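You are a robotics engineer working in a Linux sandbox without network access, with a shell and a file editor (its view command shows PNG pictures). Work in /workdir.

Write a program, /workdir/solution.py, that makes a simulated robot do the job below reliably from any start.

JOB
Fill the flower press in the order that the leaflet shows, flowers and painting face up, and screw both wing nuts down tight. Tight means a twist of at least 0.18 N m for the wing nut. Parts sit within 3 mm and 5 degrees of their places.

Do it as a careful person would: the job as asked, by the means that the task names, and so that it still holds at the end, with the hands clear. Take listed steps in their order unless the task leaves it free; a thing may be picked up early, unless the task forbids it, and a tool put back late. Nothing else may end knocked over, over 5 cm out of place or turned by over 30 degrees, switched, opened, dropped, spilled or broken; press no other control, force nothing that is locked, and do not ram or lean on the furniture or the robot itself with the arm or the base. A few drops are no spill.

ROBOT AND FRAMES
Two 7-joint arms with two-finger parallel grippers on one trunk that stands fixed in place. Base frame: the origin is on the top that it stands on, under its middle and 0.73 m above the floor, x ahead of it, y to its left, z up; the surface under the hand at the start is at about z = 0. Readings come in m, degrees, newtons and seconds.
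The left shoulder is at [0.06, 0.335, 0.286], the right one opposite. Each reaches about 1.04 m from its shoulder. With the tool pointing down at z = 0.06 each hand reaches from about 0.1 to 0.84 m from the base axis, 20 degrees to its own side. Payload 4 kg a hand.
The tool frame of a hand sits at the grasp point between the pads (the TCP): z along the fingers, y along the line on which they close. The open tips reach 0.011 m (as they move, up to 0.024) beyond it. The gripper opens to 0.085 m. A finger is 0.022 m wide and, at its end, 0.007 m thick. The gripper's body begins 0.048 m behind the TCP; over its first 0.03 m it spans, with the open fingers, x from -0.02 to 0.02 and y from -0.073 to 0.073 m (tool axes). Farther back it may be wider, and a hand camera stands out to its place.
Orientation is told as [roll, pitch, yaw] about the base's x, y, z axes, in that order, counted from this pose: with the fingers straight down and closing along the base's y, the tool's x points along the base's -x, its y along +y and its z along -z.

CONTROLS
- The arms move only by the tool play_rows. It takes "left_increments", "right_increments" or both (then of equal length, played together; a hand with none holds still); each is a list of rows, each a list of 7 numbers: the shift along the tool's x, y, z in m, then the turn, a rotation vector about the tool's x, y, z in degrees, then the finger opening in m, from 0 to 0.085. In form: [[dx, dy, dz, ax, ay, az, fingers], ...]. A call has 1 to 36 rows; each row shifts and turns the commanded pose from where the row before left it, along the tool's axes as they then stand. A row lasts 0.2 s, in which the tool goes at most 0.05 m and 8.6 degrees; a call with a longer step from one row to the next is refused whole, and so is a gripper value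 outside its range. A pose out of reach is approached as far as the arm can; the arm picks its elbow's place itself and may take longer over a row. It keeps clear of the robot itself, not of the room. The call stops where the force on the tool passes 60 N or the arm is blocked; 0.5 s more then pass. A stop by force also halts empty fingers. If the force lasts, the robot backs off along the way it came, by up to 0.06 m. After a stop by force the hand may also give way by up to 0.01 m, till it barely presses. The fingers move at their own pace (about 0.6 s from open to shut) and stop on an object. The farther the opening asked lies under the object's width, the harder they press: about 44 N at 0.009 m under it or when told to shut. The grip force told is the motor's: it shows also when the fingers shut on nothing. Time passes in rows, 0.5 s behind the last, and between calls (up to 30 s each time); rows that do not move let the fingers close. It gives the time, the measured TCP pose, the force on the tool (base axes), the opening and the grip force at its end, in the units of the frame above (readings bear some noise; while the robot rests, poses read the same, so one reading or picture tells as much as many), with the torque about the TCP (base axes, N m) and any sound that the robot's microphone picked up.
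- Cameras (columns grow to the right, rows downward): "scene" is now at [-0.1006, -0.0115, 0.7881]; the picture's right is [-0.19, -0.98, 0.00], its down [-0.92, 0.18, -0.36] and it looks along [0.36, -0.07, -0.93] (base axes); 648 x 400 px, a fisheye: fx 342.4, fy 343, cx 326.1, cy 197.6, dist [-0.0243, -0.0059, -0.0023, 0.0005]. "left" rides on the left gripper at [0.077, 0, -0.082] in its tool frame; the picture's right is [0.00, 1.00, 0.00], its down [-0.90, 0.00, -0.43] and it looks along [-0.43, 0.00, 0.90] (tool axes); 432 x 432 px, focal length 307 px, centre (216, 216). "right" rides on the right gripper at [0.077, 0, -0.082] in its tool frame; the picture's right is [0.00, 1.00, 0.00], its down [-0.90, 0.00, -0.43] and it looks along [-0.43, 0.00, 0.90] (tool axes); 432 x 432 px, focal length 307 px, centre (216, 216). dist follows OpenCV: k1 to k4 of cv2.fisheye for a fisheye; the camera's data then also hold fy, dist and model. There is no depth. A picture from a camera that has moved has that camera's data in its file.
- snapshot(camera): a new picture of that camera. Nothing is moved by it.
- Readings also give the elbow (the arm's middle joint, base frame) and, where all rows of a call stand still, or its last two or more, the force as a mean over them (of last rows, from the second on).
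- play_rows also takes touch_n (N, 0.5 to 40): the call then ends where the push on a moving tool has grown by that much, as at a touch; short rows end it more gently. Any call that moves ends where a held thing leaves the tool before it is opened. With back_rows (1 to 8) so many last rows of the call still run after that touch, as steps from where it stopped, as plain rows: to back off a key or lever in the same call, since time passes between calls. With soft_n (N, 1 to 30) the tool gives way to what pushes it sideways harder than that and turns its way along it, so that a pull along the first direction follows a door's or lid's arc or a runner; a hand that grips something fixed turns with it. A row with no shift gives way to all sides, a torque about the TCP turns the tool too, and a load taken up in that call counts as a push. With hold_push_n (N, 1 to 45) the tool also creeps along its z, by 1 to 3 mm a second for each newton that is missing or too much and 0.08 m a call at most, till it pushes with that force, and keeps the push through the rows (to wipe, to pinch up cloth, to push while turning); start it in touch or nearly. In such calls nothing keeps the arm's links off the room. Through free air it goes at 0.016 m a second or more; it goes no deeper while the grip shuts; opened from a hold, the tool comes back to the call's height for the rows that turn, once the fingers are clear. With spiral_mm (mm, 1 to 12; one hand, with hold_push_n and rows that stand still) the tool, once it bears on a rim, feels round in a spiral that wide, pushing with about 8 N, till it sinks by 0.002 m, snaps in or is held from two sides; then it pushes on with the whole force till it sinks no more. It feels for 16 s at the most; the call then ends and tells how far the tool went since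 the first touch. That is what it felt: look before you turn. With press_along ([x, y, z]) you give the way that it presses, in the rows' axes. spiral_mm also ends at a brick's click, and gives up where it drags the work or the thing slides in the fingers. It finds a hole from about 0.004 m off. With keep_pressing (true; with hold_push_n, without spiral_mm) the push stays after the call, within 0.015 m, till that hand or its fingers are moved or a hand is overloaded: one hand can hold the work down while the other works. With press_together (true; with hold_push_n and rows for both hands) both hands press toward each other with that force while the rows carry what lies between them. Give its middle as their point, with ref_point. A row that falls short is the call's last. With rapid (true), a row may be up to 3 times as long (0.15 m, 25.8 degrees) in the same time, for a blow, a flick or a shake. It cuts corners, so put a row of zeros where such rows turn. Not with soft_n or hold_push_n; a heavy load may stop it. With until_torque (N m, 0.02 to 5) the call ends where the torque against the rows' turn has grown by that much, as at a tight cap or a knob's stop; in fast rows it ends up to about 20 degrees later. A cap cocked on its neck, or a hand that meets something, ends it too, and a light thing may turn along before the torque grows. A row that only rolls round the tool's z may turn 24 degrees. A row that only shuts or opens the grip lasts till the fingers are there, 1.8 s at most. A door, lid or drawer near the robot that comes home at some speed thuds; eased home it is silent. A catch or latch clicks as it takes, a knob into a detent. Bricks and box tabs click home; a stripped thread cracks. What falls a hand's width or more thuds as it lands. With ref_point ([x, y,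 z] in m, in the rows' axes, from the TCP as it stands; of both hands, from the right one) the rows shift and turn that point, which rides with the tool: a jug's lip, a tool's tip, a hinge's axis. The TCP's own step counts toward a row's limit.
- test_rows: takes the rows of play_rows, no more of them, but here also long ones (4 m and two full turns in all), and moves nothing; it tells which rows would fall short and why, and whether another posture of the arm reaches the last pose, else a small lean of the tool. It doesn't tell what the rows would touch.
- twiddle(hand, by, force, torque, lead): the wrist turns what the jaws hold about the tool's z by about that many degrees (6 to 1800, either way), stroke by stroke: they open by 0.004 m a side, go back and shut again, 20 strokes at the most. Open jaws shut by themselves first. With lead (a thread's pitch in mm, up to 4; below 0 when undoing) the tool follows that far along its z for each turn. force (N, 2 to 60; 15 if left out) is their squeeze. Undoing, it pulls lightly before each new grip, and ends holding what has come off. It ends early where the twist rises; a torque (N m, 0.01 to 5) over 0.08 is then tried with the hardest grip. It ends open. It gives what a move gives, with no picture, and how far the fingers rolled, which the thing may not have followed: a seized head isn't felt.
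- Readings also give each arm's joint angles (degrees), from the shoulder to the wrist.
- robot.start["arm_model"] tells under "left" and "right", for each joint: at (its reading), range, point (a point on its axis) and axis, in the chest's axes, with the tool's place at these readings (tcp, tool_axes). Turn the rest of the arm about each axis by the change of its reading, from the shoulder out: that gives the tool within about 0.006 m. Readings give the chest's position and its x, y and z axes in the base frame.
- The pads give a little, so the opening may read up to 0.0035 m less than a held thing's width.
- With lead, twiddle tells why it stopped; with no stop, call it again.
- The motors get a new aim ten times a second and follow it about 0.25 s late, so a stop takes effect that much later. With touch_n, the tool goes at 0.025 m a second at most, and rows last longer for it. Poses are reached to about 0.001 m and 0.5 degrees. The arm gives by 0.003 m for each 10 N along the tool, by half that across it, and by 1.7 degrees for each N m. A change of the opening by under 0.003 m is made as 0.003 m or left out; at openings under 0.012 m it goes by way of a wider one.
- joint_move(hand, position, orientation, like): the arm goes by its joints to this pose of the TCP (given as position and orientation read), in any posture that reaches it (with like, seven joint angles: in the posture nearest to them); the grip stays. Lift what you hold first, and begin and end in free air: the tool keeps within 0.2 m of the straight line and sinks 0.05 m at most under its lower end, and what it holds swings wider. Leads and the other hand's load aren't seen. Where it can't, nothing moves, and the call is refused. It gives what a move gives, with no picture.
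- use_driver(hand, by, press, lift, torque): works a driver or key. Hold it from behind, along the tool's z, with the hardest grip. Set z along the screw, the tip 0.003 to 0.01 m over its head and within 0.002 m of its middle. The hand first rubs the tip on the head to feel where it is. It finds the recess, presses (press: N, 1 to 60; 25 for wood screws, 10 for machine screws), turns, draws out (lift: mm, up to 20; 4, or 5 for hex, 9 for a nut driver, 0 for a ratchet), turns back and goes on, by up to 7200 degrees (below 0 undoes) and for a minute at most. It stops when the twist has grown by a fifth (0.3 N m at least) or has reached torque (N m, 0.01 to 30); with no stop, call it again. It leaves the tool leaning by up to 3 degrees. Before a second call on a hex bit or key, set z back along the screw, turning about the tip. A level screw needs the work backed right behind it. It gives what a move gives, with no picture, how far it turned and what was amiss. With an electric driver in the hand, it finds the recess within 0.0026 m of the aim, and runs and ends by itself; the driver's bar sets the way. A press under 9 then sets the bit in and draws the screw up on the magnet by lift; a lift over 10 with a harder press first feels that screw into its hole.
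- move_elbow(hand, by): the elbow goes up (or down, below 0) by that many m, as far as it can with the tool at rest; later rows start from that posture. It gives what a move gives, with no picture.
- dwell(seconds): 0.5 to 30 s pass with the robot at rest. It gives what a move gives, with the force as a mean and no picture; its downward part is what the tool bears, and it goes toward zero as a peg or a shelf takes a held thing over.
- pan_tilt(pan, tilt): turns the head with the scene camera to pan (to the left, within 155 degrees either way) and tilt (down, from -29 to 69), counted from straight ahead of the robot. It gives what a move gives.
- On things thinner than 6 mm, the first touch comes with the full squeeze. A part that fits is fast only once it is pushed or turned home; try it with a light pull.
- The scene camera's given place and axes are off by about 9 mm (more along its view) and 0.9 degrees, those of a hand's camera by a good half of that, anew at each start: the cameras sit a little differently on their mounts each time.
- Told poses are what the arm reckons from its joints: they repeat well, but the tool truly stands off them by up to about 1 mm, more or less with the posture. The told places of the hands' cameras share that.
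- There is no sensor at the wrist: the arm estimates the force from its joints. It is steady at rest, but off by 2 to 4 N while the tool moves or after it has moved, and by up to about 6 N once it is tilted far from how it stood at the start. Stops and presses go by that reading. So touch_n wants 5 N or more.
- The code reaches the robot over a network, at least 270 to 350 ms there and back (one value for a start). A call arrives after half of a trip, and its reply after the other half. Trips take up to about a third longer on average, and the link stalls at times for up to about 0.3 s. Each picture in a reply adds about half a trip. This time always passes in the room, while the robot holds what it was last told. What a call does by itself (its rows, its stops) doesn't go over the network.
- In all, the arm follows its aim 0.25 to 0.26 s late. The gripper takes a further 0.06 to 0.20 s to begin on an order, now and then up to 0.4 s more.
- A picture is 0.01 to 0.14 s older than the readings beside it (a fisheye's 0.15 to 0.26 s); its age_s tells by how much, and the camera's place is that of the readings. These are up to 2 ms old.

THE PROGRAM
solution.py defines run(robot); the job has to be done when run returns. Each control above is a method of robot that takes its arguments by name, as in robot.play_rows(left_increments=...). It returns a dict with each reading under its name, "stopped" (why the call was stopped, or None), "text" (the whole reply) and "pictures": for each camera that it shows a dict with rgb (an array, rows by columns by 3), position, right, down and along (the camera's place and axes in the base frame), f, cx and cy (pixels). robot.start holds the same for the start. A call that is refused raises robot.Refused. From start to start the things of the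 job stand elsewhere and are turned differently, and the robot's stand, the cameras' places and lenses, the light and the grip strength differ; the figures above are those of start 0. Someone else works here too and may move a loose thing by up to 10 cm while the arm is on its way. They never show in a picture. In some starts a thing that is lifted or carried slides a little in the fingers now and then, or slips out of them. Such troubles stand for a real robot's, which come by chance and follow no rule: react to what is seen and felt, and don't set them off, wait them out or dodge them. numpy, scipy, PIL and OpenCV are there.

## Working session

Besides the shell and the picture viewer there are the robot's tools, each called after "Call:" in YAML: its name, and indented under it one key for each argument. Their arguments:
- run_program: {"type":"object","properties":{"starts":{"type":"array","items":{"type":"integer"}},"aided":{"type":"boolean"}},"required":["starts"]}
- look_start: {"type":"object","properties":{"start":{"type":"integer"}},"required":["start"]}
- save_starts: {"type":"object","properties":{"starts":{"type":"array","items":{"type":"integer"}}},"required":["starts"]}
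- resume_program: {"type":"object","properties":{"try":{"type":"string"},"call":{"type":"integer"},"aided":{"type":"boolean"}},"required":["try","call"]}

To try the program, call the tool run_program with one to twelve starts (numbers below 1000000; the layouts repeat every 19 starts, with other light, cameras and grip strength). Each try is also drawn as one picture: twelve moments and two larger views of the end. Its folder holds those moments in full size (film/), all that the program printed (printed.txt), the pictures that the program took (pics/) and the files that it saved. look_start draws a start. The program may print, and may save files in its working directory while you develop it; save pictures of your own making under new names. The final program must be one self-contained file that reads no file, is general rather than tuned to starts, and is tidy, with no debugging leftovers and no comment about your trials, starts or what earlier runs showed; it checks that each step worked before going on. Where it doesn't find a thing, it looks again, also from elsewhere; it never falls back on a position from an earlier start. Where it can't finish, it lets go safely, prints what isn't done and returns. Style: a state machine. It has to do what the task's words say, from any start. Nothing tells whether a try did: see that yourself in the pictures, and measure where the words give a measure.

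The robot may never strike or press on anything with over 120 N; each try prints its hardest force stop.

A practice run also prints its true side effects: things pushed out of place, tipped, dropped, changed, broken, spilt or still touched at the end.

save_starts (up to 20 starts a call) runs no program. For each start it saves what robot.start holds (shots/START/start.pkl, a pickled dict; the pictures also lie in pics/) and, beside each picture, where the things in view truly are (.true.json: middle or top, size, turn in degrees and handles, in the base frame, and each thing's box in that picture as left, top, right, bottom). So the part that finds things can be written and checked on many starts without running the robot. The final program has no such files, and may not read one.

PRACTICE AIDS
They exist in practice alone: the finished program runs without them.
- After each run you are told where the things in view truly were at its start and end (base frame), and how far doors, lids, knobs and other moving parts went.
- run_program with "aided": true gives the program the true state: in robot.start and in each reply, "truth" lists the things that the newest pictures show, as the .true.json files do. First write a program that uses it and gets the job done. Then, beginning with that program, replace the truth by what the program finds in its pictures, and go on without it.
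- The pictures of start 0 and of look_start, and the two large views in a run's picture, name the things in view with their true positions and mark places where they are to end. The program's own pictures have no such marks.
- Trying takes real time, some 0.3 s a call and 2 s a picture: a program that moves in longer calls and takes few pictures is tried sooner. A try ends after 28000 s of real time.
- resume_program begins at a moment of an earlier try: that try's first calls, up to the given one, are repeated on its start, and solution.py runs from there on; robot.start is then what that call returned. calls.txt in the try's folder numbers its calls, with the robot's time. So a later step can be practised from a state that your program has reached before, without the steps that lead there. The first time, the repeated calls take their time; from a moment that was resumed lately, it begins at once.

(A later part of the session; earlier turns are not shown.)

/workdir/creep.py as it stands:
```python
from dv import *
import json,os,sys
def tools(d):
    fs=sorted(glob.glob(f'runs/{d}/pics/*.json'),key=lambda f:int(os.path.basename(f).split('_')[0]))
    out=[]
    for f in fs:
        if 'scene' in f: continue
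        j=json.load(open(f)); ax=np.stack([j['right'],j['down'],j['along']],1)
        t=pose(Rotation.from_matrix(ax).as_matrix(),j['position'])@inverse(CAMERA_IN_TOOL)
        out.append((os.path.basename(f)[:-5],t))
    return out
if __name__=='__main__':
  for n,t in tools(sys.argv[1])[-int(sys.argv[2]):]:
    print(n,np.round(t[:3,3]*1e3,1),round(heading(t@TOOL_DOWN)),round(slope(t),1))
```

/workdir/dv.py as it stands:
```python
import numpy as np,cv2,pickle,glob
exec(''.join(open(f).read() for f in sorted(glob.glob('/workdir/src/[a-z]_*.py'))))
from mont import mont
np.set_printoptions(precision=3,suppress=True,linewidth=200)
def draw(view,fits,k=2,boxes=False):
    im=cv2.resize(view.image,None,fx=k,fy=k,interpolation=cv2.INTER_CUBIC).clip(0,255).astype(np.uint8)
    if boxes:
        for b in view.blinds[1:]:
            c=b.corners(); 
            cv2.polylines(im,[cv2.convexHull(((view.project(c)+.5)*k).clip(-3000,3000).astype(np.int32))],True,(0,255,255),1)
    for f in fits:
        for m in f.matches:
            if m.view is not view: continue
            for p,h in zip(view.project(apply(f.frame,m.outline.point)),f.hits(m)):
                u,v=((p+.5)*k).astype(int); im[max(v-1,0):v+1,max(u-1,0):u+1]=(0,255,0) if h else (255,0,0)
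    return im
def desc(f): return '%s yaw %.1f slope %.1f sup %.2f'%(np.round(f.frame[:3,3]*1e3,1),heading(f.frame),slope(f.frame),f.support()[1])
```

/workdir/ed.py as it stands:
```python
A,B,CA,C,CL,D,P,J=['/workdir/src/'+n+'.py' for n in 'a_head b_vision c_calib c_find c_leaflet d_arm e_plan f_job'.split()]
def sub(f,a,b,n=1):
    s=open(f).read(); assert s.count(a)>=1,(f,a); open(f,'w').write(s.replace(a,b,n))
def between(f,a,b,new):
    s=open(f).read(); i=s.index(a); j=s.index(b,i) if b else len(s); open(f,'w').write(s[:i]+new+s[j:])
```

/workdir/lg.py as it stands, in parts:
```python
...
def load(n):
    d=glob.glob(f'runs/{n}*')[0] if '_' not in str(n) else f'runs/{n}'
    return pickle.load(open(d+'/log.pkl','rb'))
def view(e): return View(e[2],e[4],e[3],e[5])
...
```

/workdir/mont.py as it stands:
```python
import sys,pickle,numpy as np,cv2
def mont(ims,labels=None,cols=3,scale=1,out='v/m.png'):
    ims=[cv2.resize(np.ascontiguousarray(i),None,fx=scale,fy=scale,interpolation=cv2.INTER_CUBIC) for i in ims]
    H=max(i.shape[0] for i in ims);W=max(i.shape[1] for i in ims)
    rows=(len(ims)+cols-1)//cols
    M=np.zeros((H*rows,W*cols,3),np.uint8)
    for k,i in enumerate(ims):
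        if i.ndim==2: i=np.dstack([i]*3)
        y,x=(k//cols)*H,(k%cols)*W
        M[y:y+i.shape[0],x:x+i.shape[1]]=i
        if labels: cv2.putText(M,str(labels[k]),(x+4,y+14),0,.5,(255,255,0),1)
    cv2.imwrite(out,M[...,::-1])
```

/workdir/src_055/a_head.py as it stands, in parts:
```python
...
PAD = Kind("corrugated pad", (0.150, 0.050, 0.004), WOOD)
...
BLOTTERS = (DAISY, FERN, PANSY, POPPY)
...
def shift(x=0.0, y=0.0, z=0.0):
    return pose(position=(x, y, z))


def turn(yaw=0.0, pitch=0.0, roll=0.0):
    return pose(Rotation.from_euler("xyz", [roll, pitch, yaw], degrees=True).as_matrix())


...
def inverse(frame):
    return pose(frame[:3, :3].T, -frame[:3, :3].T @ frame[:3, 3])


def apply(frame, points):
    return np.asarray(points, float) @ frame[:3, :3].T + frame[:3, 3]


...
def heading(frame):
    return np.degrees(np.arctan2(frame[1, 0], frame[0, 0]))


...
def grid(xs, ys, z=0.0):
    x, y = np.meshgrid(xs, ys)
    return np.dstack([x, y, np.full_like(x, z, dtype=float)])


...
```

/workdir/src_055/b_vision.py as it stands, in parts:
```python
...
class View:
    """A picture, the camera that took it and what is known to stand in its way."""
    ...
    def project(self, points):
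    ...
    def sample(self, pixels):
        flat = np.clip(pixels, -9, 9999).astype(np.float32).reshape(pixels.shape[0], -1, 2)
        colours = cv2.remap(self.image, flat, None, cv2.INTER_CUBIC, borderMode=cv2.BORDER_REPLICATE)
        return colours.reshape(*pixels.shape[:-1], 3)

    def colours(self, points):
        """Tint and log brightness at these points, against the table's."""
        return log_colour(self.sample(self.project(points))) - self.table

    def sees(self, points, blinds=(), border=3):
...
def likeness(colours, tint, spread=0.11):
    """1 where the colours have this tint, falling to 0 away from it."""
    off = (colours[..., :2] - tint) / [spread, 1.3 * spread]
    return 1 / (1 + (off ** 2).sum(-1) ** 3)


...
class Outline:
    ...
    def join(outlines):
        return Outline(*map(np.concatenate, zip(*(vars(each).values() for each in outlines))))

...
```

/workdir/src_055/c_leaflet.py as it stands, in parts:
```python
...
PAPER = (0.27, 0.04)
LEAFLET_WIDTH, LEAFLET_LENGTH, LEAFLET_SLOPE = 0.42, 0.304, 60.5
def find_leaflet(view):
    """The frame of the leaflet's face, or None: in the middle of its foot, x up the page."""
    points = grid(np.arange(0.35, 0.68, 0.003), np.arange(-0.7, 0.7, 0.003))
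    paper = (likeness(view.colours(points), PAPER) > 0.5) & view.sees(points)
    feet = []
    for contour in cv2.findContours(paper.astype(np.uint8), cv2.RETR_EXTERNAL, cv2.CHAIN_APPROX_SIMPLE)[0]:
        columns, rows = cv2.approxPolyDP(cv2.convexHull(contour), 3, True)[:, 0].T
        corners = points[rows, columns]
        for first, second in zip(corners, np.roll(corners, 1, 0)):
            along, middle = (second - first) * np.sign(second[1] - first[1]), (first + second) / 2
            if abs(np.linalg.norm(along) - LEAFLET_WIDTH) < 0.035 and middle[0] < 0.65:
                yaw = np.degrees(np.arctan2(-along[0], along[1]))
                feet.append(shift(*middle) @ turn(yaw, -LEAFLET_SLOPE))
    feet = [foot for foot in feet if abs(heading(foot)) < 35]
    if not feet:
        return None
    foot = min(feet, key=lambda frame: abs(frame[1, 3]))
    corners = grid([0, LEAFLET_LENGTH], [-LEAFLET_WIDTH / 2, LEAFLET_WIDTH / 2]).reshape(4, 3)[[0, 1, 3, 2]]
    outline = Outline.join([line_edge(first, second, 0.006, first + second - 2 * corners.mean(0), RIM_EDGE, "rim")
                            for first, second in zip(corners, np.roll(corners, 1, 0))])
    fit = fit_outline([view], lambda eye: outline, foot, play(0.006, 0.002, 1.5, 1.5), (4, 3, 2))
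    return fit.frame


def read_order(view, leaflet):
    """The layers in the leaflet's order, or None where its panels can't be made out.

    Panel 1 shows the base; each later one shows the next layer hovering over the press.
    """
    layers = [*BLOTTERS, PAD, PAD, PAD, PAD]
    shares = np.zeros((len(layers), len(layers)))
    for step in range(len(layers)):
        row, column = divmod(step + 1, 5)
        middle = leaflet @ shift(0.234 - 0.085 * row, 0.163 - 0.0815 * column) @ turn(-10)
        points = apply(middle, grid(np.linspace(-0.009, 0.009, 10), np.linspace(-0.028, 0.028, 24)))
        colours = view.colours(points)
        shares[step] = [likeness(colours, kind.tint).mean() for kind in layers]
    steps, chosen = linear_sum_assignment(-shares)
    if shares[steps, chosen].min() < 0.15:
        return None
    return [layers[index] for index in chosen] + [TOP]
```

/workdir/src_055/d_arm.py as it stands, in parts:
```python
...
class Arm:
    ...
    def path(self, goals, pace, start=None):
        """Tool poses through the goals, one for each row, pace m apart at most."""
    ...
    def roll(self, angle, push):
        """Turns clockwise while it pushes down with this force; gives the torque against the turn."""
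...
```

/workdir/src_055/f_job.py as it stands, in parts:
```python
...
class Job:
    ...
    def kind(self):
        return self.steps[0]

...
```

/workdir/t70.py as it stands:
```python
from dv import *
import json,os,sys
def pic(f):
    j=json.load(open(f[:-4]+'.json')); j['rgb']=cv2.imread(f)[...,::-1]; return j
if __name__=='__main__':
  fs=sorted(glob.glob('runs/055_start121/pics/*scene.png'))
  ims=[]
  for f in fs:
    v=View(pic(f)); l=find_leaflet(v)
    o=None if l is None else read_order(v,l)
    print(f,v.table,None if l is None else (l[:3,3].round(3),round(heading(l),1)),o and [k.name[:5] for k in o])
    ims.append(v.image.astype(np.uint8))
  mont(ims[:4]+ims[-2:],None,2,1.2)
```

View /workdir/v/m.png

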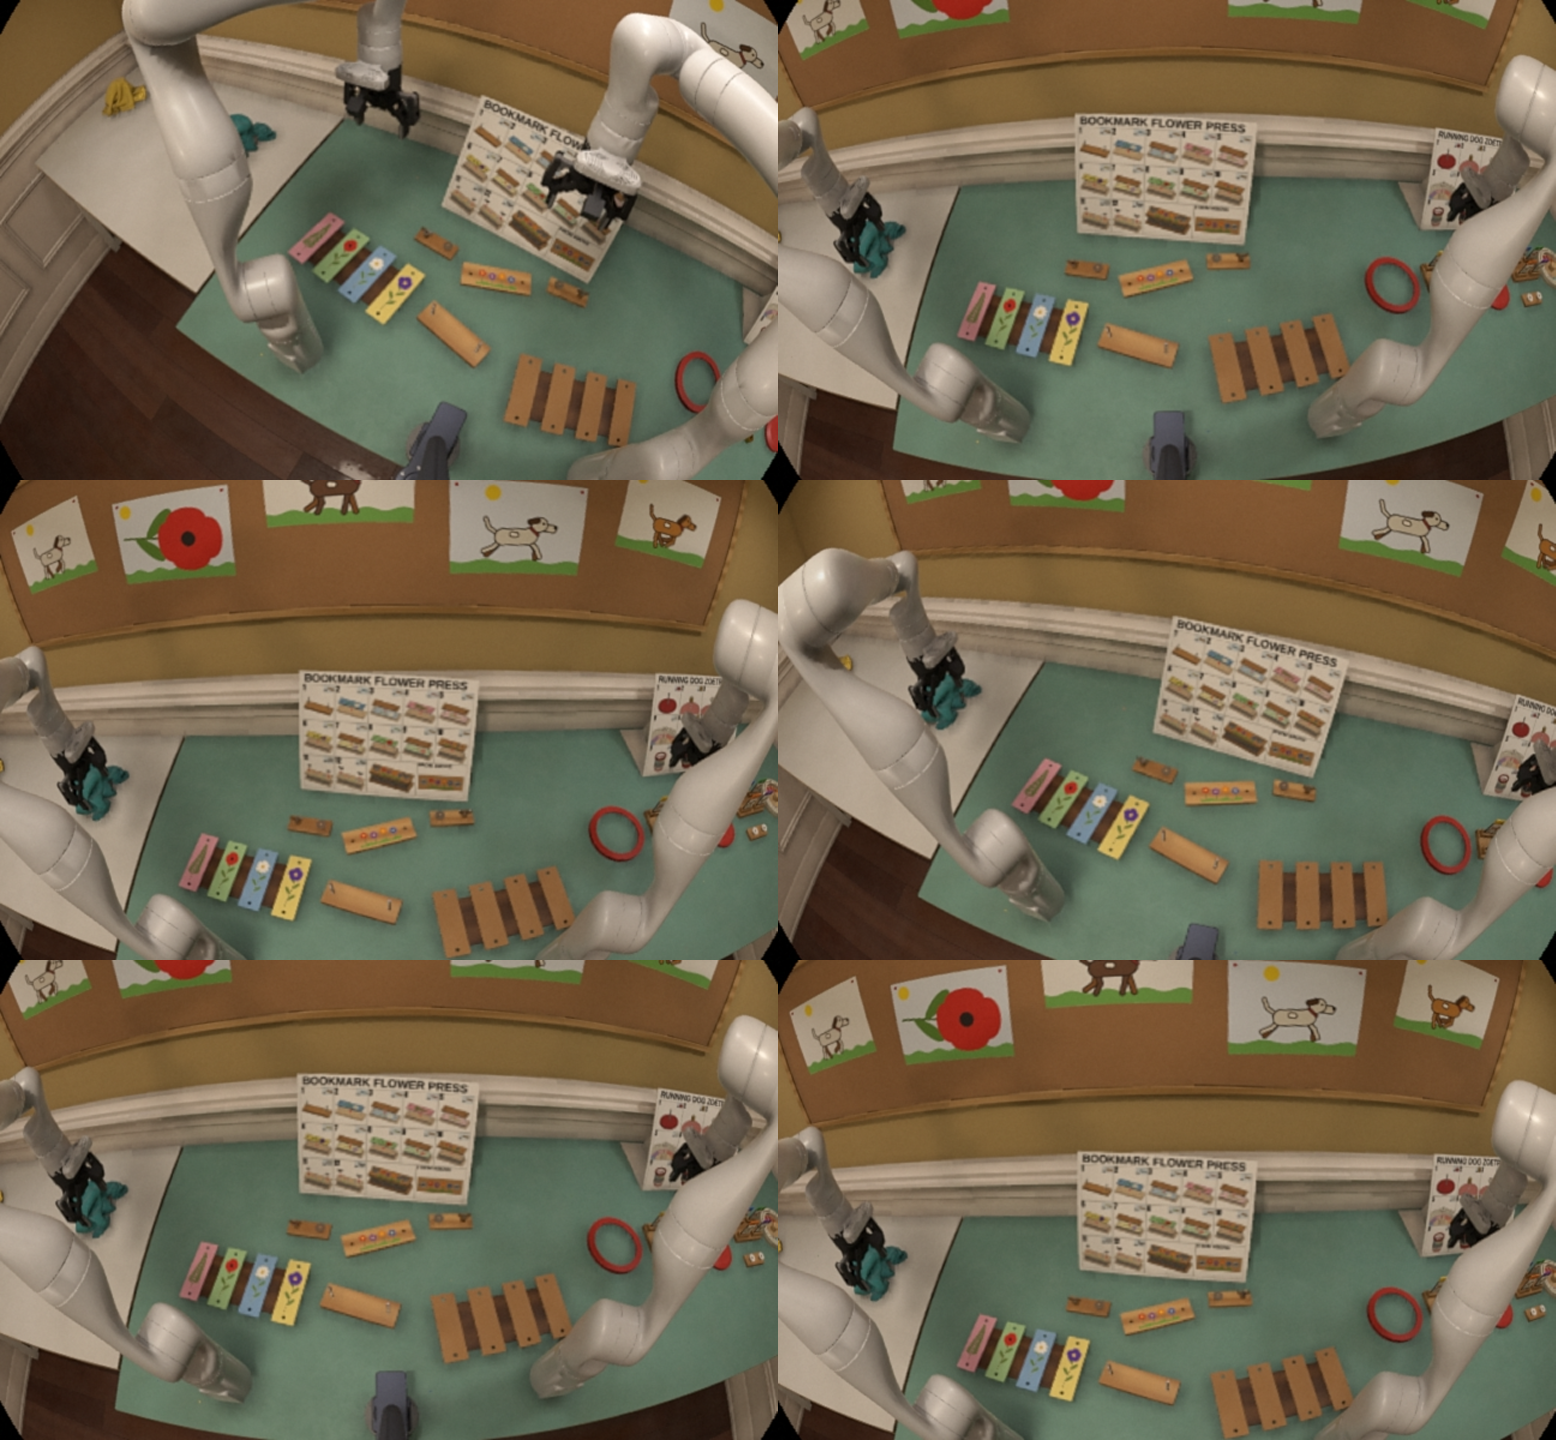

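```bash
cd /workdir && cat > t71.py <<'E'
from t70 import *
def sh(view,leaflet,dz=0,spread=0.11):
    layers=[*BLOTTERS,PAD]
    S=np.zeros((8,5))
    for step in range(8):
        row,column=divmod(step+1,5)
        middle=leaflet@shift(0.234-0.085*row+dz,0.163-0.0815*column)@turn(-10)
        c=view.colours(apply(middle,grid(np.linspace(-0.009,0.009,10),np.linspace(-0.028,0.028,24))))
        S[step]=[likeness(c,k.tint,spread).mean() for k in layers]
    return S
if __name__=='__main__':
  v=View(pic('runs/055_start121/pics/008_scene.png')); l=find_leaflet(v)
  for dz in (0,0.003,-0.003): print(sh(v,l,dz).T)
  print(sh(v,l,0,0.15).T)
  seen={}
  for d in sorted(glob.glob('runs/0[3-5]*_start*')):
    s=d.split('start')[1]
    fs=[f for f in sorted(glob.glob(d+'/pics/*scene.png')) if not f.endswith('000_scene.png')]
    if s in seen or not fs or int(os.path.basename(fs[0])[:3])>14: continue
    seen[s]=fs[0]
  pickle.dump(seen,open('t71.pkl','wb'))
  true=[0,4,1,4,2,4,3,4]
  for s,f in seen.items():
    v=View(pic(f)); l=find_leaflet(v)
    if l is None: print(s,'none'); continue
    out=[]
    for sp in (0.11,0.15):
        S=sh(v,l,0,sp)[:,[0,1,2,3,4,4,4,4]]
        r,c=linear_sum_assignment(-S)
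        other=S[:,:4].copy(); 
        for i,j in zip(r,c):
            if j<4: other[i,j]=0
        out.append('%s min %.2f ratio %.1f'%(''.join('DFPOcccc'[j] for j in c),S[r,c].min(),min(S[r[c==j][0],j]/other[:,j].max() for j in range(4))))
    print(s,*out)
E
python t71.py
```

```text
[[0.124 0.002 0.002 0.002 0.002 0.002 0.003 0.002]
 [0.005 0.012 0.183 0.013 0.028 0.012 0.005 0.012]
 [0.001 0.005 0.005 0.005 0.172 0.006 0.022 0.006]
 [0.006 0.003 0.003 0.003 0.005 0.002 0.172 0.002]
 [0.001 0.206 0.007 0.176 0.013 0.268 0.031 0.26 ]]
[[0.052 0.003 0.003 0.003 0.002 0.002 0.003 0.003]
 [0.007 0.013 0.102 0.013 0.01  0.013 0.006 0.013]
 [0.001 0.004 0.001 0.003 0.113 0.005 0.007 0.005]
 [0.005 0.003 0.003 0.003 0.005 0.003 0.114 0.003]
 [0.001 0.072 0.002 0.04  0.007 0.141 0.01  0.137]]
[[0.197 0.002 0.002 0.002 0.001 0.001 0.002 0.001]
 [0.004 0.011 0.262 0.011 0.044 0.011 0.003 0.01 ]
 [0.001 0.006 0.011 0.006 0.262 0.008 0.035 0.008]
 [0.007 0.002 0.002 0.002 0.004 0.002 0.237 0.002]
 [0.    0.342 0.016 0.311 0.022 0.407 0.049 0.407]]
[[0.216 0.013 0.015 0.015 0.012 0.012 0.017 0.012]
 [0.034 0.071 0.305 0.074 0.067 0.069 0.03  0.068]
 [0.006 0.032 0.018 0.03  0.241 0.036 0.063 0.037]
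 [0.037 0.017 0.016 0.018 0.029 0.015 0.274 0.015]
 [0.004 0.247 0.03  0.217 0.062 0.313 0.049 0.308]]
1 DcFcPcOc min 0.16 ratio 5.8 DcFcPcOc min 0.31 ratio 2.9
10 DcFcPcOc min 0.27 ratio 7.7 DcFcPcOc min 0.43 ratio 3.7
3 DcFcPcOc min 0.29 ratio 10.1 DcFcPcOc min 0.45 ratio 4.4
16 DcFcPcOc min 0.25 ratio 9.1 DcFcPcOc min 0.41 ratio 3.9
4 DcFcPcOc min 0.26 ratio 11.0 DcFcPcOc min 0.42 ratio 5.1
6 DcFcPcOc min 0.28 ratio 7.2 DcFcPcOc min 0.43 ratio 3.5
0 DcFcPcOc min 0.30 ratio 9.2 DcFcPcOc min 0.45 ratio 4.1
2 DcFcPcOc min 0.28 ratio 9.9 DcFcPcOc min 0.44 ratio 4.2
39 DcFcPcOc min 0.30 ratio 8.6 DcFcPcOc min 0.47 ratio 4.2
41 DcFcPcOc min 0.31 ratio 9.0 DcFcPcOc min 0.45 ratio 4.5
42 DcFcPcOc min 0.24 ratio 8.3 DcFcPcOc min 0.39 ratio 3.8
43 DcFcPcOc min 0.28 ratio 8.8 DcFcPcOc min 0.45 ratio 4.0
45 DcFcPcOc min 0.28 ratio 7.5 DcFcPcOc min 0.44 ratio 3.2
52 DcFcPcOc min 0.25 ratio 7.4 DcFcPcOc min 0.42 ratio 3.7
54 DcFcPcOc min 0.23 ratio 8.9 DcFcPcOc min 0.37 ratio 4.3
56 DcFcPcOc min 0.24 ratio 7.3 DcFcPcOc min 0.39 ratio 3.5
57 DcFcPcOc min 0.24 ratio 8.4 DcFcPcOc min 0.39 ratio 3.9
58 DcFcPcOc min 0.26 ratio 7.7 DcFcPcOc min 0.41 ratio 3.7
60 DcFcPcOc min 0.29 ratio 9.1 DcFcPcOc min 0.44 ratio 4.4
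65 none
67 DcFcPcOc min 0.23 ratio 8.3 DcFcPcOc min 0.38 ratio 3.6
73 DcFcPcOc min 0.27 ratio 11.1 DcFcPcOc min 0.44 ratio 4.5
66 DcFcPcOc min 0.27 ratio 9.0 DcFcPcOc min 0.43 ratio 4.0
68 none
69 DcFcPcOc min 0.26 ratio 8.6 DcFcPcOc min 0.42 ratio 4.1
70 none
72 DcFcPcOc min 0.25 ratio 7.9 DcFcPcOc min 0.43 ratio 3.7
74 DcFcPcOc min 0.26 ratio 7.0 DcFcPcOc min 0.35 ratio 3.7
12 DcFcPcOc min 0.16 ratio 8.2 DcFcPcOc min 0.26 ratio 4.2
7 DcFcPcOc min 0.30 ratio 7.8 DcFcPcOc min 0.46 ratio 3.4
76 DcFcPcOc min 0.26 ratio 8.8 DcFcPcOc min 0.41 ratio 4.1
78 DcFcPcOc min 0.29 ratio 8.6 DcFcPcOc min 0.43 ratio 4.1
80 DcFcPcOc min 0.32 ratio 11.6 DcFcPcOc min 0.46 ratio 5.1
81 DcFcPcOc min 0.25 ratio 7.3 DcFcPcOc min 0.40 ratio 3.5
82 DcFcPcOc min 0.27 ratio 7.1 DcFcPcOc min 0.43 ratio 3.5
83 DcFcPcOc min 0.28 ratio 7.4 DcFcPcOc min 0.43 ratio 3.9
85 DcFcPcOc min 0.29 ratio 8.9 DcFcPcOc min 0.43 ratio 4.0
86 DcFcPcOc min 0.20 ratio 7.4 DcFcPcOc min 0.30 ratio 4.0
88 DcFcPcOc min 0.29 ratio 11.2 DcFcPcOc min 0.44 ratio 4.5
90 DcFcPcOc min 0.30 ratio 9.2 DcFcPcOc min 0.45 ratio 4.3
92 DcFcPcOc min 0.26 ratio 9.1 DcFcPcOc min 0.42 ratio 4.0
94 DcFcPcOc min 0.21 ratio 7.2 DcFcPcOc min 0.37 ratio 3.7
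11 DcFcPcOc min 0.29 ratio 7.9 DcFcPcOc min 0.45 ratio 4.1
14 DcFcPcOc min 0.27 ratio 7.8 DcFcPcOc min 0.43 ratio 3.5
5 DcFcPcOc min 0.26 ratio 7.9 DcFcPcOc min 0.39 ratio 3.9
8 DcFcPcOc min 0.30 ratio 9.9 DcFcPcOc min 0.45 ratio 4.1
101 DcFcPcOc min 0.31 ratio 8.1 DcFcPcOc min 0.45 ratio 4.2
103 none
105 DcFcPcOc min 0.29 ratio 9.4 DcFcPcOc min 0.44 ratio 4.3
106 DcFcPcOc min 0.27 ratio 8.6 DcFcPcOc min 0.43 ratio 4.2
108 DcFcPcOc min 0.28 ratio 8.4 DcFcPcOc min 0.41 ratio 3.6
109 DcFcPcOc min 0.23 ratio 8.2 DcFcPcOc min 0.39 ratio 3.7
110 DcFcPcOc min 0.26 ratio 9.6 DcFcPcOc min 0.42 ratio 4.4
111 DcFcPcOc min 0.18 ratio 6.7 DcFcPcOc min 0.32 ratio 3.3
112 none
95 DcFcPcOc min 0.19 ratio 7.0 DcFcPcOc min 0.30 ratio 3.8
96 DcFcPcOc min 0.26 ratio 8.1 DcFcPcOc min 0.42 ratio 3.6
98 DcFcPcOc min 0.26 ratio 10.4 DcFcPcOc min 0.41 ratio 5.0
13 DcFcPcOc min 0.27 ratio 9.2 DcFcPcOc min 0.43 ratio 4.1
17 DcFcPcOc min 0.25 ratio 9.0 DcFcPcOc min 0.42 ratio 3.8
114 DcFcPcOc min 0.26 ratio 8.9 DcFcPcOc min 0.41 ratio 4.0
116 DcFcPcOc min 0.25 ratio 7.0 DcFcPcOc min 0.41 ratio 3.1
118 DcFcPcOc min 0.31 ratio 8.7 DcFcPcOc min 0.45 ratio 3.9
119 DcFcPcOc min 0.29 ratio 8.9 DcFcPcOc min 0.43 ratio 3.9
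121 DcFcPcOc min 0.12 ratio 6.5 DcFcPcOc min 0.22 ratio 3.8
123 DcFcPcOc min 0.28 ratio 9.2 DcFcPcOc min 0.44 ratio 4.1
125 DcFcPcOc min 0.26 ratio 9.0 DcFcPcOc min 0.43 ratio 4.0
126 DcFcPcOc min 0.28 ratio 7.9 DcFcPcOc min 0.42 ratio 3.6
128 DcFcPcOc min 0.29 ratio 10.0 DcFcPcOc min 0.44 ratio 4.3
129 DcFcPcOc min 0.24 ratio 9.1 DcFcPcOc min 0.40 ratio 3.9
131 DcFcPcOc min 0.26 ratio 6.5 DcFcPcOc min 0.43 ratio 4.4
132 DcFcPcOc min 0.27 ratio 8.8 DcFcPcOc min 0.43 ratio 3.9
```

```bash
cd /workdir && cat > t72.py <<'E'
from t70 import *
seen=pickle.load(open('t71.pkl','rb')); ims=[]
for s in '65 68 70 103 112'.split():
    d=os.path.dirname(seen[s]); fs=[f for f in sorted(glob.glob(d+'/*scene.png')) if not f.endswith('000_scene.png')]
    print(s,[(os.path.basename(f)[:3],find_leaflet(View(pic(f))) is not None) for f in fs[:5]])
    view=View(pic(fs[0]))
    points = grid(np.arange(0.35, 0.68, 0.003), np.arange(-0.7, 0.7, 0.003))
    paper = (likeness(view.colours(points), PAPER) > 0.5) & view.sees(points)
    im=view.sample(view.project(points)).clip(0,255).astype(np.uint8)
    for contour in cv2.findContours(paper.astype(np.uint8), cv2.RETR_EXTERNAL, cv2.CHAIN_APPROX_SIMPLE)[0]:
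        if cv2.contourArea(contour)>500: cv2.polylines(im,[cv2.approxPolyDP(cv2.convexHull(contour), 3, True)],True,(255,0,0),1)
    ims+=[im,(paper*255).astype(np.uint8)]
mont(ims,None,10,1.5)
E
python t72.py
```

```text
65 [('008', False), ('010', False), ('012', True)]
68 [('008', False), ('010', True)]
70 [('008', False), ('010', True)]
103 [('008', False), ('010', True)]
112 [('008', False), ('010', False), ('012', True)]
```

View /workdir/v/m.png

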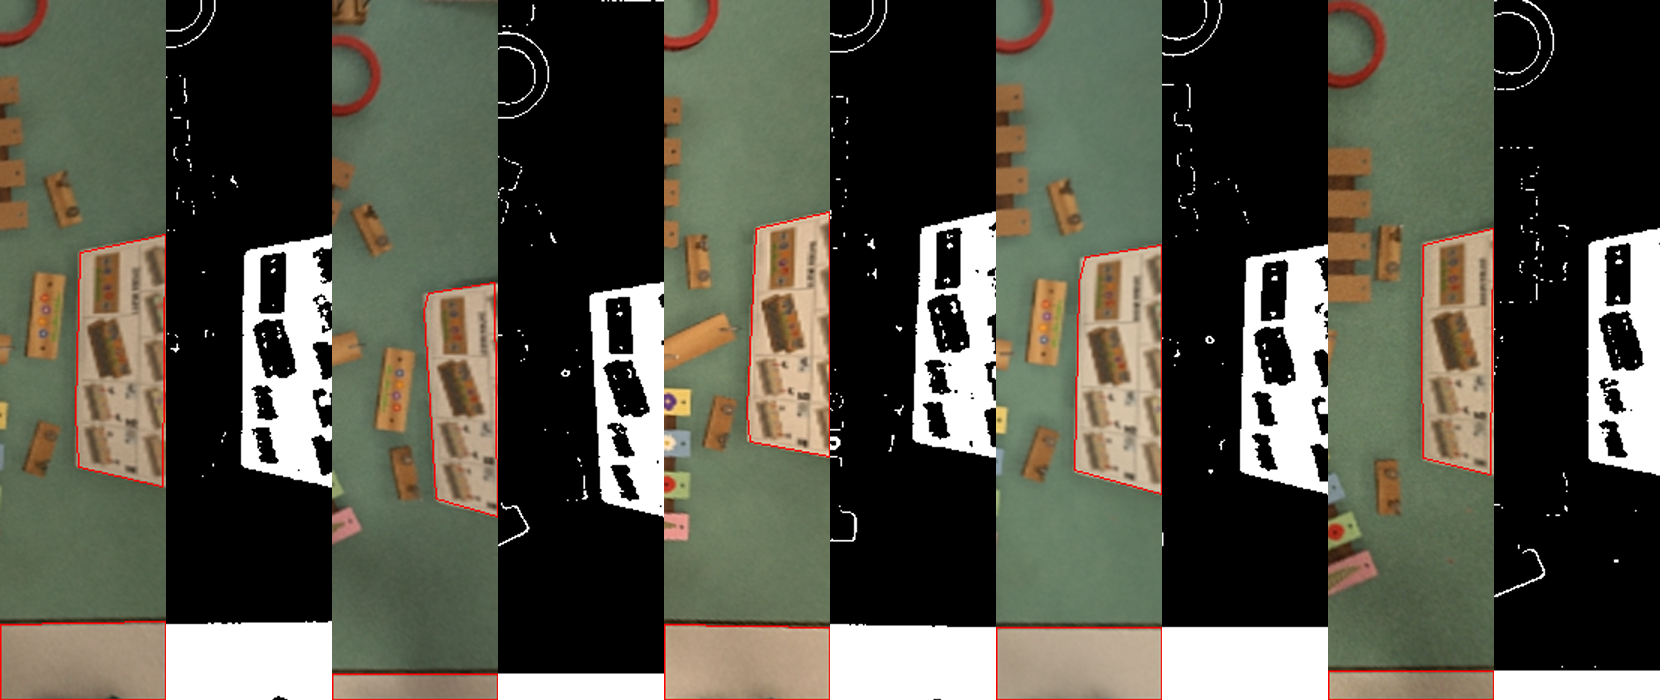

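```bash
cd /workdir && python - <<'E'
from ed import *
import ed
print(ed.CL)
between(CL,"        for first, second in zip(corners, np.roll(corners, 1, 0)):\n            along, middle","    corners = grid([0, LEAFLET_LENGTH]",'''        for first, second in itertools.combinations(corners, 2):
            along, middle = (second - first) * np.sign(second[1] - first[1]), (first + second) / 2
            foot = shift(*middle) @ turn(np.degrees(np.arctan2(-along[0], along[1])))
            if (abs(np.linalg.norm(along) - LEAFLET_WIDTH) < 0.035 and middle[0] < 0.65 and abs(heading(foot)) < 35
                    and apply(inverse(foot), corners)[:, 0].min() > -0.01):
                feet.append((abs(middle[1]) - np.linalg.norm(along), foot))
    if not feet:
        return None
    foot = min(feet, key=lambda option: option[0])[1] @ turn(0, -LEAFLET_SLOPE)
''')
between(CL,"    shares = np.zeros((len(layers), len(layers)))","    steps, chosen = linear",'''    patch = grid(np.linspace(-0.009, 0.009, 10), np.linspace(-0.028, 0.028, 24))

    def tint_shares(step, offset):
        row, column = divmod(step + 1, 5)
        middle = leaflet @ shift(0.234 - 0.085 * row + offset, 0.163 - 0.0815 * column) @ turn(-10)
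        colours = view.colours(apply(middle, patch))
        return [likeness(colours, kind.tint).mean() for kind in layers]

    shares = max((np.array([tint_shares(step, offset) for step in range(len(layers))])
                  for offset in (-0.006, -0.003, 0, 0.003)), key=lambda shares: shares[:, :len(BLOTTERS)].max(0).sum())
''')
sub(CL,".min() < 0.15:",".min() < 0.12:")
E
cat src/c_leaflet.py; cat > t73.py <<'E'
from t70 import *
seen=pickle.load(open('t71.pkl','rb'))
import collections; c=collections.Counter()
for s,f0 in seen.items():
  for f in [f0]+([g for g in sorted(glob.glob(os.path.dirname(f0)+'/*scene.png'))[2:]] if s in('121','65','112') else []):
    v=View(pic(f)); l=find_leaflet(v); o=None if l is None else read_order(v,l)
    r=o and ''.join(k.name[0] for k in o); c[r]+=1
    if r!='dcfcpcpct': print(s,f,r)
print(c)
E
python t73.py
```

```text
/workdir/src/c_leaflet.py


# ---------------------------------------------------------------- the leaflet

PAPER = (0.27, 0.04)
LEAFLET_WIDTH, LEAFLET_LENGTH, LEAFLET_SLOPE = 0.42, 0.304, 60.5


def find_leaflet(view):
    """The frame of the leaflet's face, or None: in the middle of its foot, x up the page."""
    points = grid(np.arange(0.35, 0.68, 0.003), np.arange(-0.7, 0.7, 0.003))
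    paper = (likeness(view.colours(points), PAPER) > 0.5) & view.sees(points)
    feet = []
    for contour in cv2.findContours(paper.astype(np.uint8), cv2.RETR_EXTERNAL, cv2.CHAIN_APPROX_SIMPLE)[0]:
        columns, rows = cv2.approxPolyDP(cv2.convexHull(contour), 3, True)[:, 0].T
        corners = points[rows, columns]
        for first, second in itertools.combinations(corners, 2):
            along, middle = (second - first) * np.sign(second[1] - first[1]), (first + second) / 2
            foot = shift(*middle) @ turn(np.degrees(np.arctan2(-along[0], along[1])))
            if (abs(np.linalg.norm(along) - LEAFLET_WIDTH) < 0.035 and middle[0] < 0.65 and abs(heading(foot)) < 35
                    and apply(inverse(foot), corners)[:, 0].min() > -0.01):
                feet.append((abs(middle[1]) - np.linalg.norm(along), foot))
    if not feet:
        return None
    foot = min(feet, key=lambda option: option[0])[1] @ turn(0, -LEAFLET_SLOPE)
    corners = grid([0, LEAFLET_LENGTH], [-LEAFLET_WIDTH / 2, LEAFLET_WIDTH / 2]).reshape(4, 3)[[0, 1, 3, 2]]
    outline = Outline.join([line_edge(first, second, 0.006, first + second - 2 * corners.mean(0), RIM_EDGE, "rim")
                            for first, second in zip(corners, np.roll(corners, 1, 0))])
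    fit = fit_outline([view], lambda eye: outline, foot, play(0.006, 0.002, 1.5, 1.5), (4, 3, 2))
    return fit.frame


def read_order(view, leaflet):
    """The layers in the leaflet's order, or None where its panels can't be made out.

    Panel 1 shows the base; each later one shows the next layer hovering over the press.
    """
    layers = [*BLOTTERS, PAD, PAD, PAD, PAD]
    patch = grid(np.linspace(-0.009, 0.009, 10), np.linspace(-0.028, 0.028, 24))

    def tint_shares(step, offset):
        row, column = divmod(step + 1, 5)
        middle = leaflet @ shift(0.234 - 0.085 * row + offset, 0.163 - 0.0815 * column) @ turn(-10)
        colours = view.colours(apply(middle, patch))
        return [likeness(colours, kind.tint).mean() for kind in layers]

    shares = max((np.array([tint_shares(step, offset) for step in range(len(layers))])
                  for offset in (-0.006, -0.003, 0, 0.003)), key=lambda shares: shares[:, :len(BLOTTERS)].max(0).sum())
    steps, chosen = linear_sum_assignment(-shares)
    if shares[steps, chosen].min() < 0.12:
        return None
    return [layers[index] for index in chosen] + [TOP]
68 runs/046_start68/pics/008_scene.png None
Counter({'dcfcpcpct': 84, None: 1})
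```

```bash
cd /workdir && for s in 123 125; do python creep.py 055_start$s 300 | head -110 | awk '{printf "%s|",$0} NR%4==0{print ""}' | sed 's/  */ /g'; echo; done
```

```text
000_left [542.9 12.1 286.9] 0 0.1|000_right [ 522.8 -502. 266.6] 0 0.1|011_left [243.4 104.1 180.6] -36 0.2|013_left [175.3 64.8 180.1] 18 0.4|
016_left [242.4 106.3 179.7] 104 0.4|018_left [176.8 64.8 180. ] 158 0.2|021_left [227.9 123.9 150.2] 68 0.3|024_left [172.8 73.8 120.4] -51 19.8|
030_right [ 267.2 -543.9 179.8] -60 0.1|032_right [ 335.1 -437.7 179.8] -105 0.3|035_right [ 267. -543.2 179.6] 160 0.2|037_right [ 335.9 -438.2 179.3] 115 0.1|
040_right [ 249.3 -525.3 150.6] -165 0.0|043_right [ 249.4 -406. 119.5] -36 19.8|047_right [ 503. -237.3 163.4] -5 24.0|050_right [ 397.7 -160.1 168.9] 11 24.1|
055_right [256.4 119.2 171.3] 49 23.9|061_left [213.5 69.3 119.8] 18 8.0|071_left [ 243.3 -157.5 143.4] 91 8.0|073_left [ 426.1 -121.8 144.8] 92 8.0|
075_left [ 342. -170.8 84.1] 91 8.1|077_left [ 342.3 -168.9 84.6] 92 8.4|080_left [ 342.3 -169.6 84.6] 92 8.4|082_left [ 342.4 -170. 73.8] 92 8.4|
086_left [ 342.6 -169.9 129.6] 92 8.4|092_right [ 252.7 -603.2 172.7] -104 24.1|096_right [ 268.8 -536. 118.3] -164 0.1|105_right [ 272.6 -205. 142.5] -89 0.1|
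107_right [ 412.7 -200.2 142.5] -89 0.1|109_right [ 341.8 -173.6 82.8] -89 1.9|111_right [ 342.7 -174. 82.3] -89 1.9|113_right [ 342.6 -173.2 70.2] -89 1.9|
118_right [ 342.8 -174.2 131.4] -89 2.1|121_right [195. 159.4 171.5] -60 23.9|125_right [159.8 218.4 119.9] -162 8.2|134_right [ 255.6 -148. 117.8] -89 8.1|
136_right [ 443. -204.6 145. ] -89 7.7|138_right [ 341.9 -176. 86.3] -89 8.2|140_right [ 342.6 -175.8 86.3] -89 7.7|142_right [ 341.9 -175.8 86.8] -89 7.7|
144_right [ 341.9 -175.9 76. ] -89 7.7|149_right [ 341.6 -176.5 136.2] -89 8.0|152_right [ 200.9 -509.9 171.8] -133 23.8|156_right [ 252.3 -457.1 121.7] -164 16.0|
164_right [ 272.1 -169. 146. ] -89 15.8|167_right [ 427.1 -150.5 145. ] -89 15.8|169_right [ 342.1 -168.1 88.8] -89 12.0|171_right [ 341.6 -168.4 76.7] -89 12.0|
175_right [ 341.9 -167.8 140.1] -89 12.0|178_right [249.3 -76.1 170.9] -78 23.8|182_right [232.9 -10.6 120.2] -162 8.2|191_right [ 257.2 -148.3 118.5] -89 7.9|
193_right [ 443.2 -202.7 144.4] -88 8.0|195_right [ 342.2 -176.8 85.1] -89 8.0|197_right [ 341.8 -175.5 84.3] -89 8.0|199_right [ 342. -175.4 74.2] -89 8.1|
203_right [ 341.8 -176.2 142.9] -89 8.5|207_right [ 218.5 -450.5 172.6] -96 23.8|210_right [ 233.8 -379.9 121.5] -164 23.6|219_right [ 272.7 -183.5 145.1] 91 23.8|
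221_right [ 428.2 -210.1 145.3] 91 24.2|226_right [ 427. -210.9 145. ] 91 24.2|231_right [ 427.2 -210.8 145.6] 90 23.6|240_right [ 218.8 -451.7 178.2] -95 24.1|
243_right [ 178.9 -447.6 178.4] -96 24.0|246_right [ 214.2 -302.1 120.9] 16 27.9|255_right [ 273.4 -260.6 145.8] -89 28.0|257_right [ 443.2 -256.1 145.4] -89 28.0|
259_right [ 341.5 -182.9 86.8] -88 28.5|261_right [ 341.8 -182.4 74.4] -88 28.5|266_right [ 342.1 -183.2 148.4] -88 28.5|269_right [236.1 95.5 171.6] -45 23.9|
272_right [184.1 142.2 120. ] -162 8.2|280_right [ 255.8 -148.2 119. ] -89 7.8|283_right [ 442.3 -204.3 142.9] -89 8.4|285_right [ 342.5 -176.2 84.5] -88 7.9|
287_right [ 342. -176.2 84.5] -89 8.0|289_right [ 341.7 -176.2 84. ] -89 8.2|291_right [ 341.6 -176.3 72.8] -89 8.2|295_right [ 341.6 -176.6 150.8] -89 8.1|
298_right [ 338.3 -254.2 172.2] -92 24.1|301_right [ 233.7 -378.6 122.8] -164 24.3|310_right [ 272.9 -184.2 145.5] 91 24.0|312_right [ 427.6 -209.2 144.7] 91 24.0|
314_right [ 341.6 -183.5 86.4] 92 23.7|316_right [ 342.3 -182.8 85.9] 92 23.7|318_right [ 342.3 -182.7 73.9] 92 23.7|323_right [ 342.3 -183.3 156.5] 92 23.8|
326_right [ 398.8 -182.1 163.6] 135 23.9|329_right [ 446.1 -235.9 114.9] -85 8.0|337_right [ 442.5 -204.1 152. ] -88 8.1|340_right [ 241.8 -148.8 125.9] -89 7.9|
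342_right [ 342.4 -174.9 97.7] -88 8.2|344_right [ 342.2 -176.1 96.7] -89 8.2|346_right [ 342.2 -176.2 77.8] -88 8.2|350_right [ 342.6 -176. 160.9] -89 8.3|
353_right [ 333.7 -489.6 162.5] -162 24.0|356_right [ 414.9 -373. 115.2] 90 8.2|360_right [ 414.4 -437.8 36.9] 90 7.8|365_right [ 261.3 -209. 117.2] 122 7.5|
367_right [ 356.6 -150.2 118. ] 121 8.0|369_right [ 343. -233.8 85.5] 121 8.6|371_right [ 343. -234. 81.7] 121 8.6|375_right [ 342.8 -233.5 171.1] 121 8.6|
378_right [345.8 8.7 163.3] 163 23.8|382_right [477.3 -41.1 115.7] 0 7.7|385_right [414. -40.3 37.4] 0 8.4|390_right [402. -55.3 118.3] 1 8.1|
392_right [ 407.2 -163.7 118.6] 2 8.5|394_right [ 340.1 -110.7 87.2] 2 8.6|
000_left [481.5 252.5 324.9] 0 0.0|000_right [367.4 -77.2 344. ] 0 0.0|011_left [354.3 338.7 180. ] 16 0.2|013_left [320. 198.8 179.6] 57 0.1|
016_left [353.6 339.1 180. ] 156 0.2|018_left [319.9 198.5 179.6] -163 0.1|021_left [329.6 337.6 150.4] 121 0.3|024_left [282.4 218.8 119.8] -13 19.8|
030_right [ 351.7 -373. 180.2] -23 0.2|032_right [ 332.8 -226.7 180.4] -63 0.5|035_right [ 351.1 -372.7 179.9] -162 0.1|037_right [ 332.9 -226.8 179.9] 156 0.2|
040_right [ 327.6 -369.5 149.8] -127 0.3|043_right [ 288.2 -245.4 119.6] 7 19.7|047_right [503.8 33.3 163.3] -34 24.1|051_right [359.3 -30.6 168. ] -25 24.1|
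054_right [304.1 174.7 170.6] -29 24.0|058_right [246.1 206.2 119. ] -25 8.1|067_right [287.1 92.3 144. ] 165 8.2|070_right [252.4 -90.4 143.9] 165 8.2|
072_right [308.1 -2.9 84.4] 164 7.9|074_right [308.2 -2.6 73.1] 164 8.0|079_right [308.1 -2.9 130. ] 164 8.0|082_right [ 282.6 -449.4 172.2] -112 24.1|
086_right [ 310. -383.5 119.1] -159 8.0|095_right [277.3 -82.3 143.9] 164 8.2|097_right [316.1 67.3 144. ] 165 8.1|100_right [314.5 -4.6 84.3] 165 8.3|
102_right [314.6 -4.2 83.8] 165 8.7|104_right [314. -3.7 72.1] 165 8.7|109_right [313.9 -4.7 134.2] 165 8.6|112_right [252.5 318. 170.5] -150 24.0|
118_left [314.3 350.6 119.5] 154 8.0|127_left [346. 76. 143.9] -15 8.1|129_left [304.1 -75. 144.2] -15 8.1|131_left [307.1 -2.7 84.3] -16 8.1|
134_left [307.2 -2.1 73.2] -16 8.1|138_left [307.1 -2.5 137.7] -16 8.1|144_right [ 298.4 -375.7 171.6] -74 24.0|147_right [ 283.9 -308. 120.1] -159 16.0|
156_right [293.7 -85.5 144.7] 165 15.9|158_right [335. 62. 145.6] 165 15.9|160_right [316.2 -3.8 85.6] 164 15.8|162_right [316.3 -3.4 73.8] 164 15.8|
167_right [316.8 -3.3 140.3] 164 15.9|170_right [151.2 98. 171.5] -148 24.0|176_left [211.4 133.3 118.9] -25 7.9|184_left [282.9 77.5 143.9] 164 8.0|
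187_left [267.3 -94.5 143.3] 164 7.9|189_left [307.7 -2.4 85. ] 164 8.7|191_left [307.9 -2.6 73.5] 164 8.6|195_left [308.3 -2.8 144.3] 164 8.6|
198_left [ 191.3 -199.6 171.4] 148 23.9|202_left [ 252.3 -234.8 119. ] 21 8.2|210_left [339.2 -83.1 144. ] -15 7.9|212_left [354.3 88.1 143.3] -15 8.2|
214_left [315.2 -4.9 83.7] -15 8.2|217_left [315.2 -4.1 83.7] -15 8.3|219_left [315.1 -5. 84.1] -15 8.5|221_left [314.5 -4.4 84.3] -15 8.5|
223_left [314.6 -4.9 72. ] -15 8.5|227_left [314.4 -4.7 146.8] -15 8.5|230_left [325.2 329.5 170.9] 46 24.0|236_right [280. 279.2 120. ] -26 7.9|
245_right [322.3 98.2 143.8] 165 7.9|247_right [251.8 -90.1 143.9] 164 7.8|249_right [307.9 -3.3 85.5] 165 8.4|251_right [307.5 -2.1 85. ] 165 7.9|
253_right [307.5 -1.9 73.8] 165 7.8|257_right [307.6 -2.2 150. ] 165 7.8|261_right [ 262.7 -216.6 171.5] -53 23.9|264_right [ 222.2 -160.4 119.6] 22 8.1|
272_right [253.3 -91.4 143.7] 165 8.0|275_right [320. 97.7 143.7] 164 8.1|277_right [308.9 -2.7 83.8] 165 6.8|279_right [308.4 -2.1 84.4] 164 7.2|
281_right [307.6 -2.2 84.2] 165 7.7|283_right [308.3 -2.7 83.2] 164 7.6|285_right [308.4 -2.8 71.1] 164 7.6|289_right [308.1 -3.1 153.9] 164 7.6|
292_right [398.3 86.1 163.3] 165 23.9|298_left [465.9 72. 116.2] 98 15.9|306_left [400.9 75.9 152.8] -15 15.8|311_left [400.4 75.5 152.4] -15 15.9|
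317_left [400.7 75.5 153.4] -15 16.3|325_left [445.6 132.7 163.3] 107 23.9|328_left [512.8 153.1 163.5] 106 23.9|331_left [477.9 -18.8 114.7] 98 7.9|
340_left [369. 84.6 151.9] -15 8.2|342_left [334.9 -98.1 152.6] -15 7.8|348_right [384.2 -12.8 234.9] -7 23.8|355_left [349. 28.4 151.7] -24 8.1|
357_left [ 287. -145.1 151.4] -24 8.8|359_left [281.5 -47.5 92.6] -24 8.6|361_left [281.1 -48.8 92.4] -24 8.7|363_left [281. -49.4 73.2] -24 8.7|
367_left [280.5 -48.5 156.9] -24 8.7|373_right [ 457.6 -302. 163.2] -46 24.1|376_right [ 500.2 -230.2 114.6] 0 7.9|379_right [ 436.9 -230.7 37.8] 0 7.9|
384_right [307.3 -28.9 120.2] 36 8.0|386_right [242.1 60.5 118.3] 36 8.0|388_right [222.9 -21.6 87.3] 36 7.6|390_right [221.7 -21.3 87.2] 36 7.6|
392_right [222.4 -21.6 80.5] 36 7.6|397_right [222.1 -21.1 170.6] 36 7.6|402_left [513.3 286.8 162.6] 46 24.0|405_left [545.3 204. 115.7] 0 8.1|
408_left [480.5 204.8 37.1] 0 7.8|414_left [418.5 -48.4 119.3] -24 7.7|
```

```bash
cd /workdir && cat > pn.py <<'E'
import sys,glob,os,cv2,numpy as np
from mont import mont
ims=[];labs=[]
for a in sys.argv[3:]:
    d,ns=a.split(':')
    for n in ns.split(','):
        f=glob.glob(f'runs/{d}/pics/{int(n):03d}_*.png')[0]; ims.append(cv2.imread(f)[...,::-1]); labs.append(d[4:]+' '+os.path.basename(f)[:-4])
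mont(ims,labs,int(sys.argv[1]),float(sys.argv[2]))
E
python pn.py 4 0.95 055_start123:210,219,221,226,231,240,246,255 055_start125:298,306,311,325 ; python - <<'E'
import sys; sys.path.insert(0,'/workdir')
import os; os.chdir('/workdir')
from t70 import *
view=View(pic('runs/046_start68/pics/008_scene.png'))
points = grid(np.arange(0.35, 0.68, 0.003), np.arange(-0.7, 0.7, 0.003))
paper = (likeness(view.colours(points), PAPER) > 0.5) & view.sees(points)
for contour in cv2.findContours(paper.astype(np.uint8), cv2.RETR_EXTERNAL, cv2.CHAIN_APPROX_SIMPLE)[0]:
    if cv2.contourArea(contour)>500:
        c,r=cv2.approxPolyDP(cv2.convexHull(contour), 3, True)[:,0].T; print(points[r,c])
print(find_leaflet(view))
E
```

```text
[[0.68  0.647 0.   ]
 [0.68  0.698 0.   ]
 [0.35  0.698 0.   ]
 [0.35  0.647 0.   ]]
[[ 0.674 -0.136  0.   ]
 [ 0.68   0.332  0.   ]
 [ 0.557  0.296  0.   ]
 [ 0.533 -0.079  0.   ]
 [ 0.542 -0.115  0.   ]]
None
```

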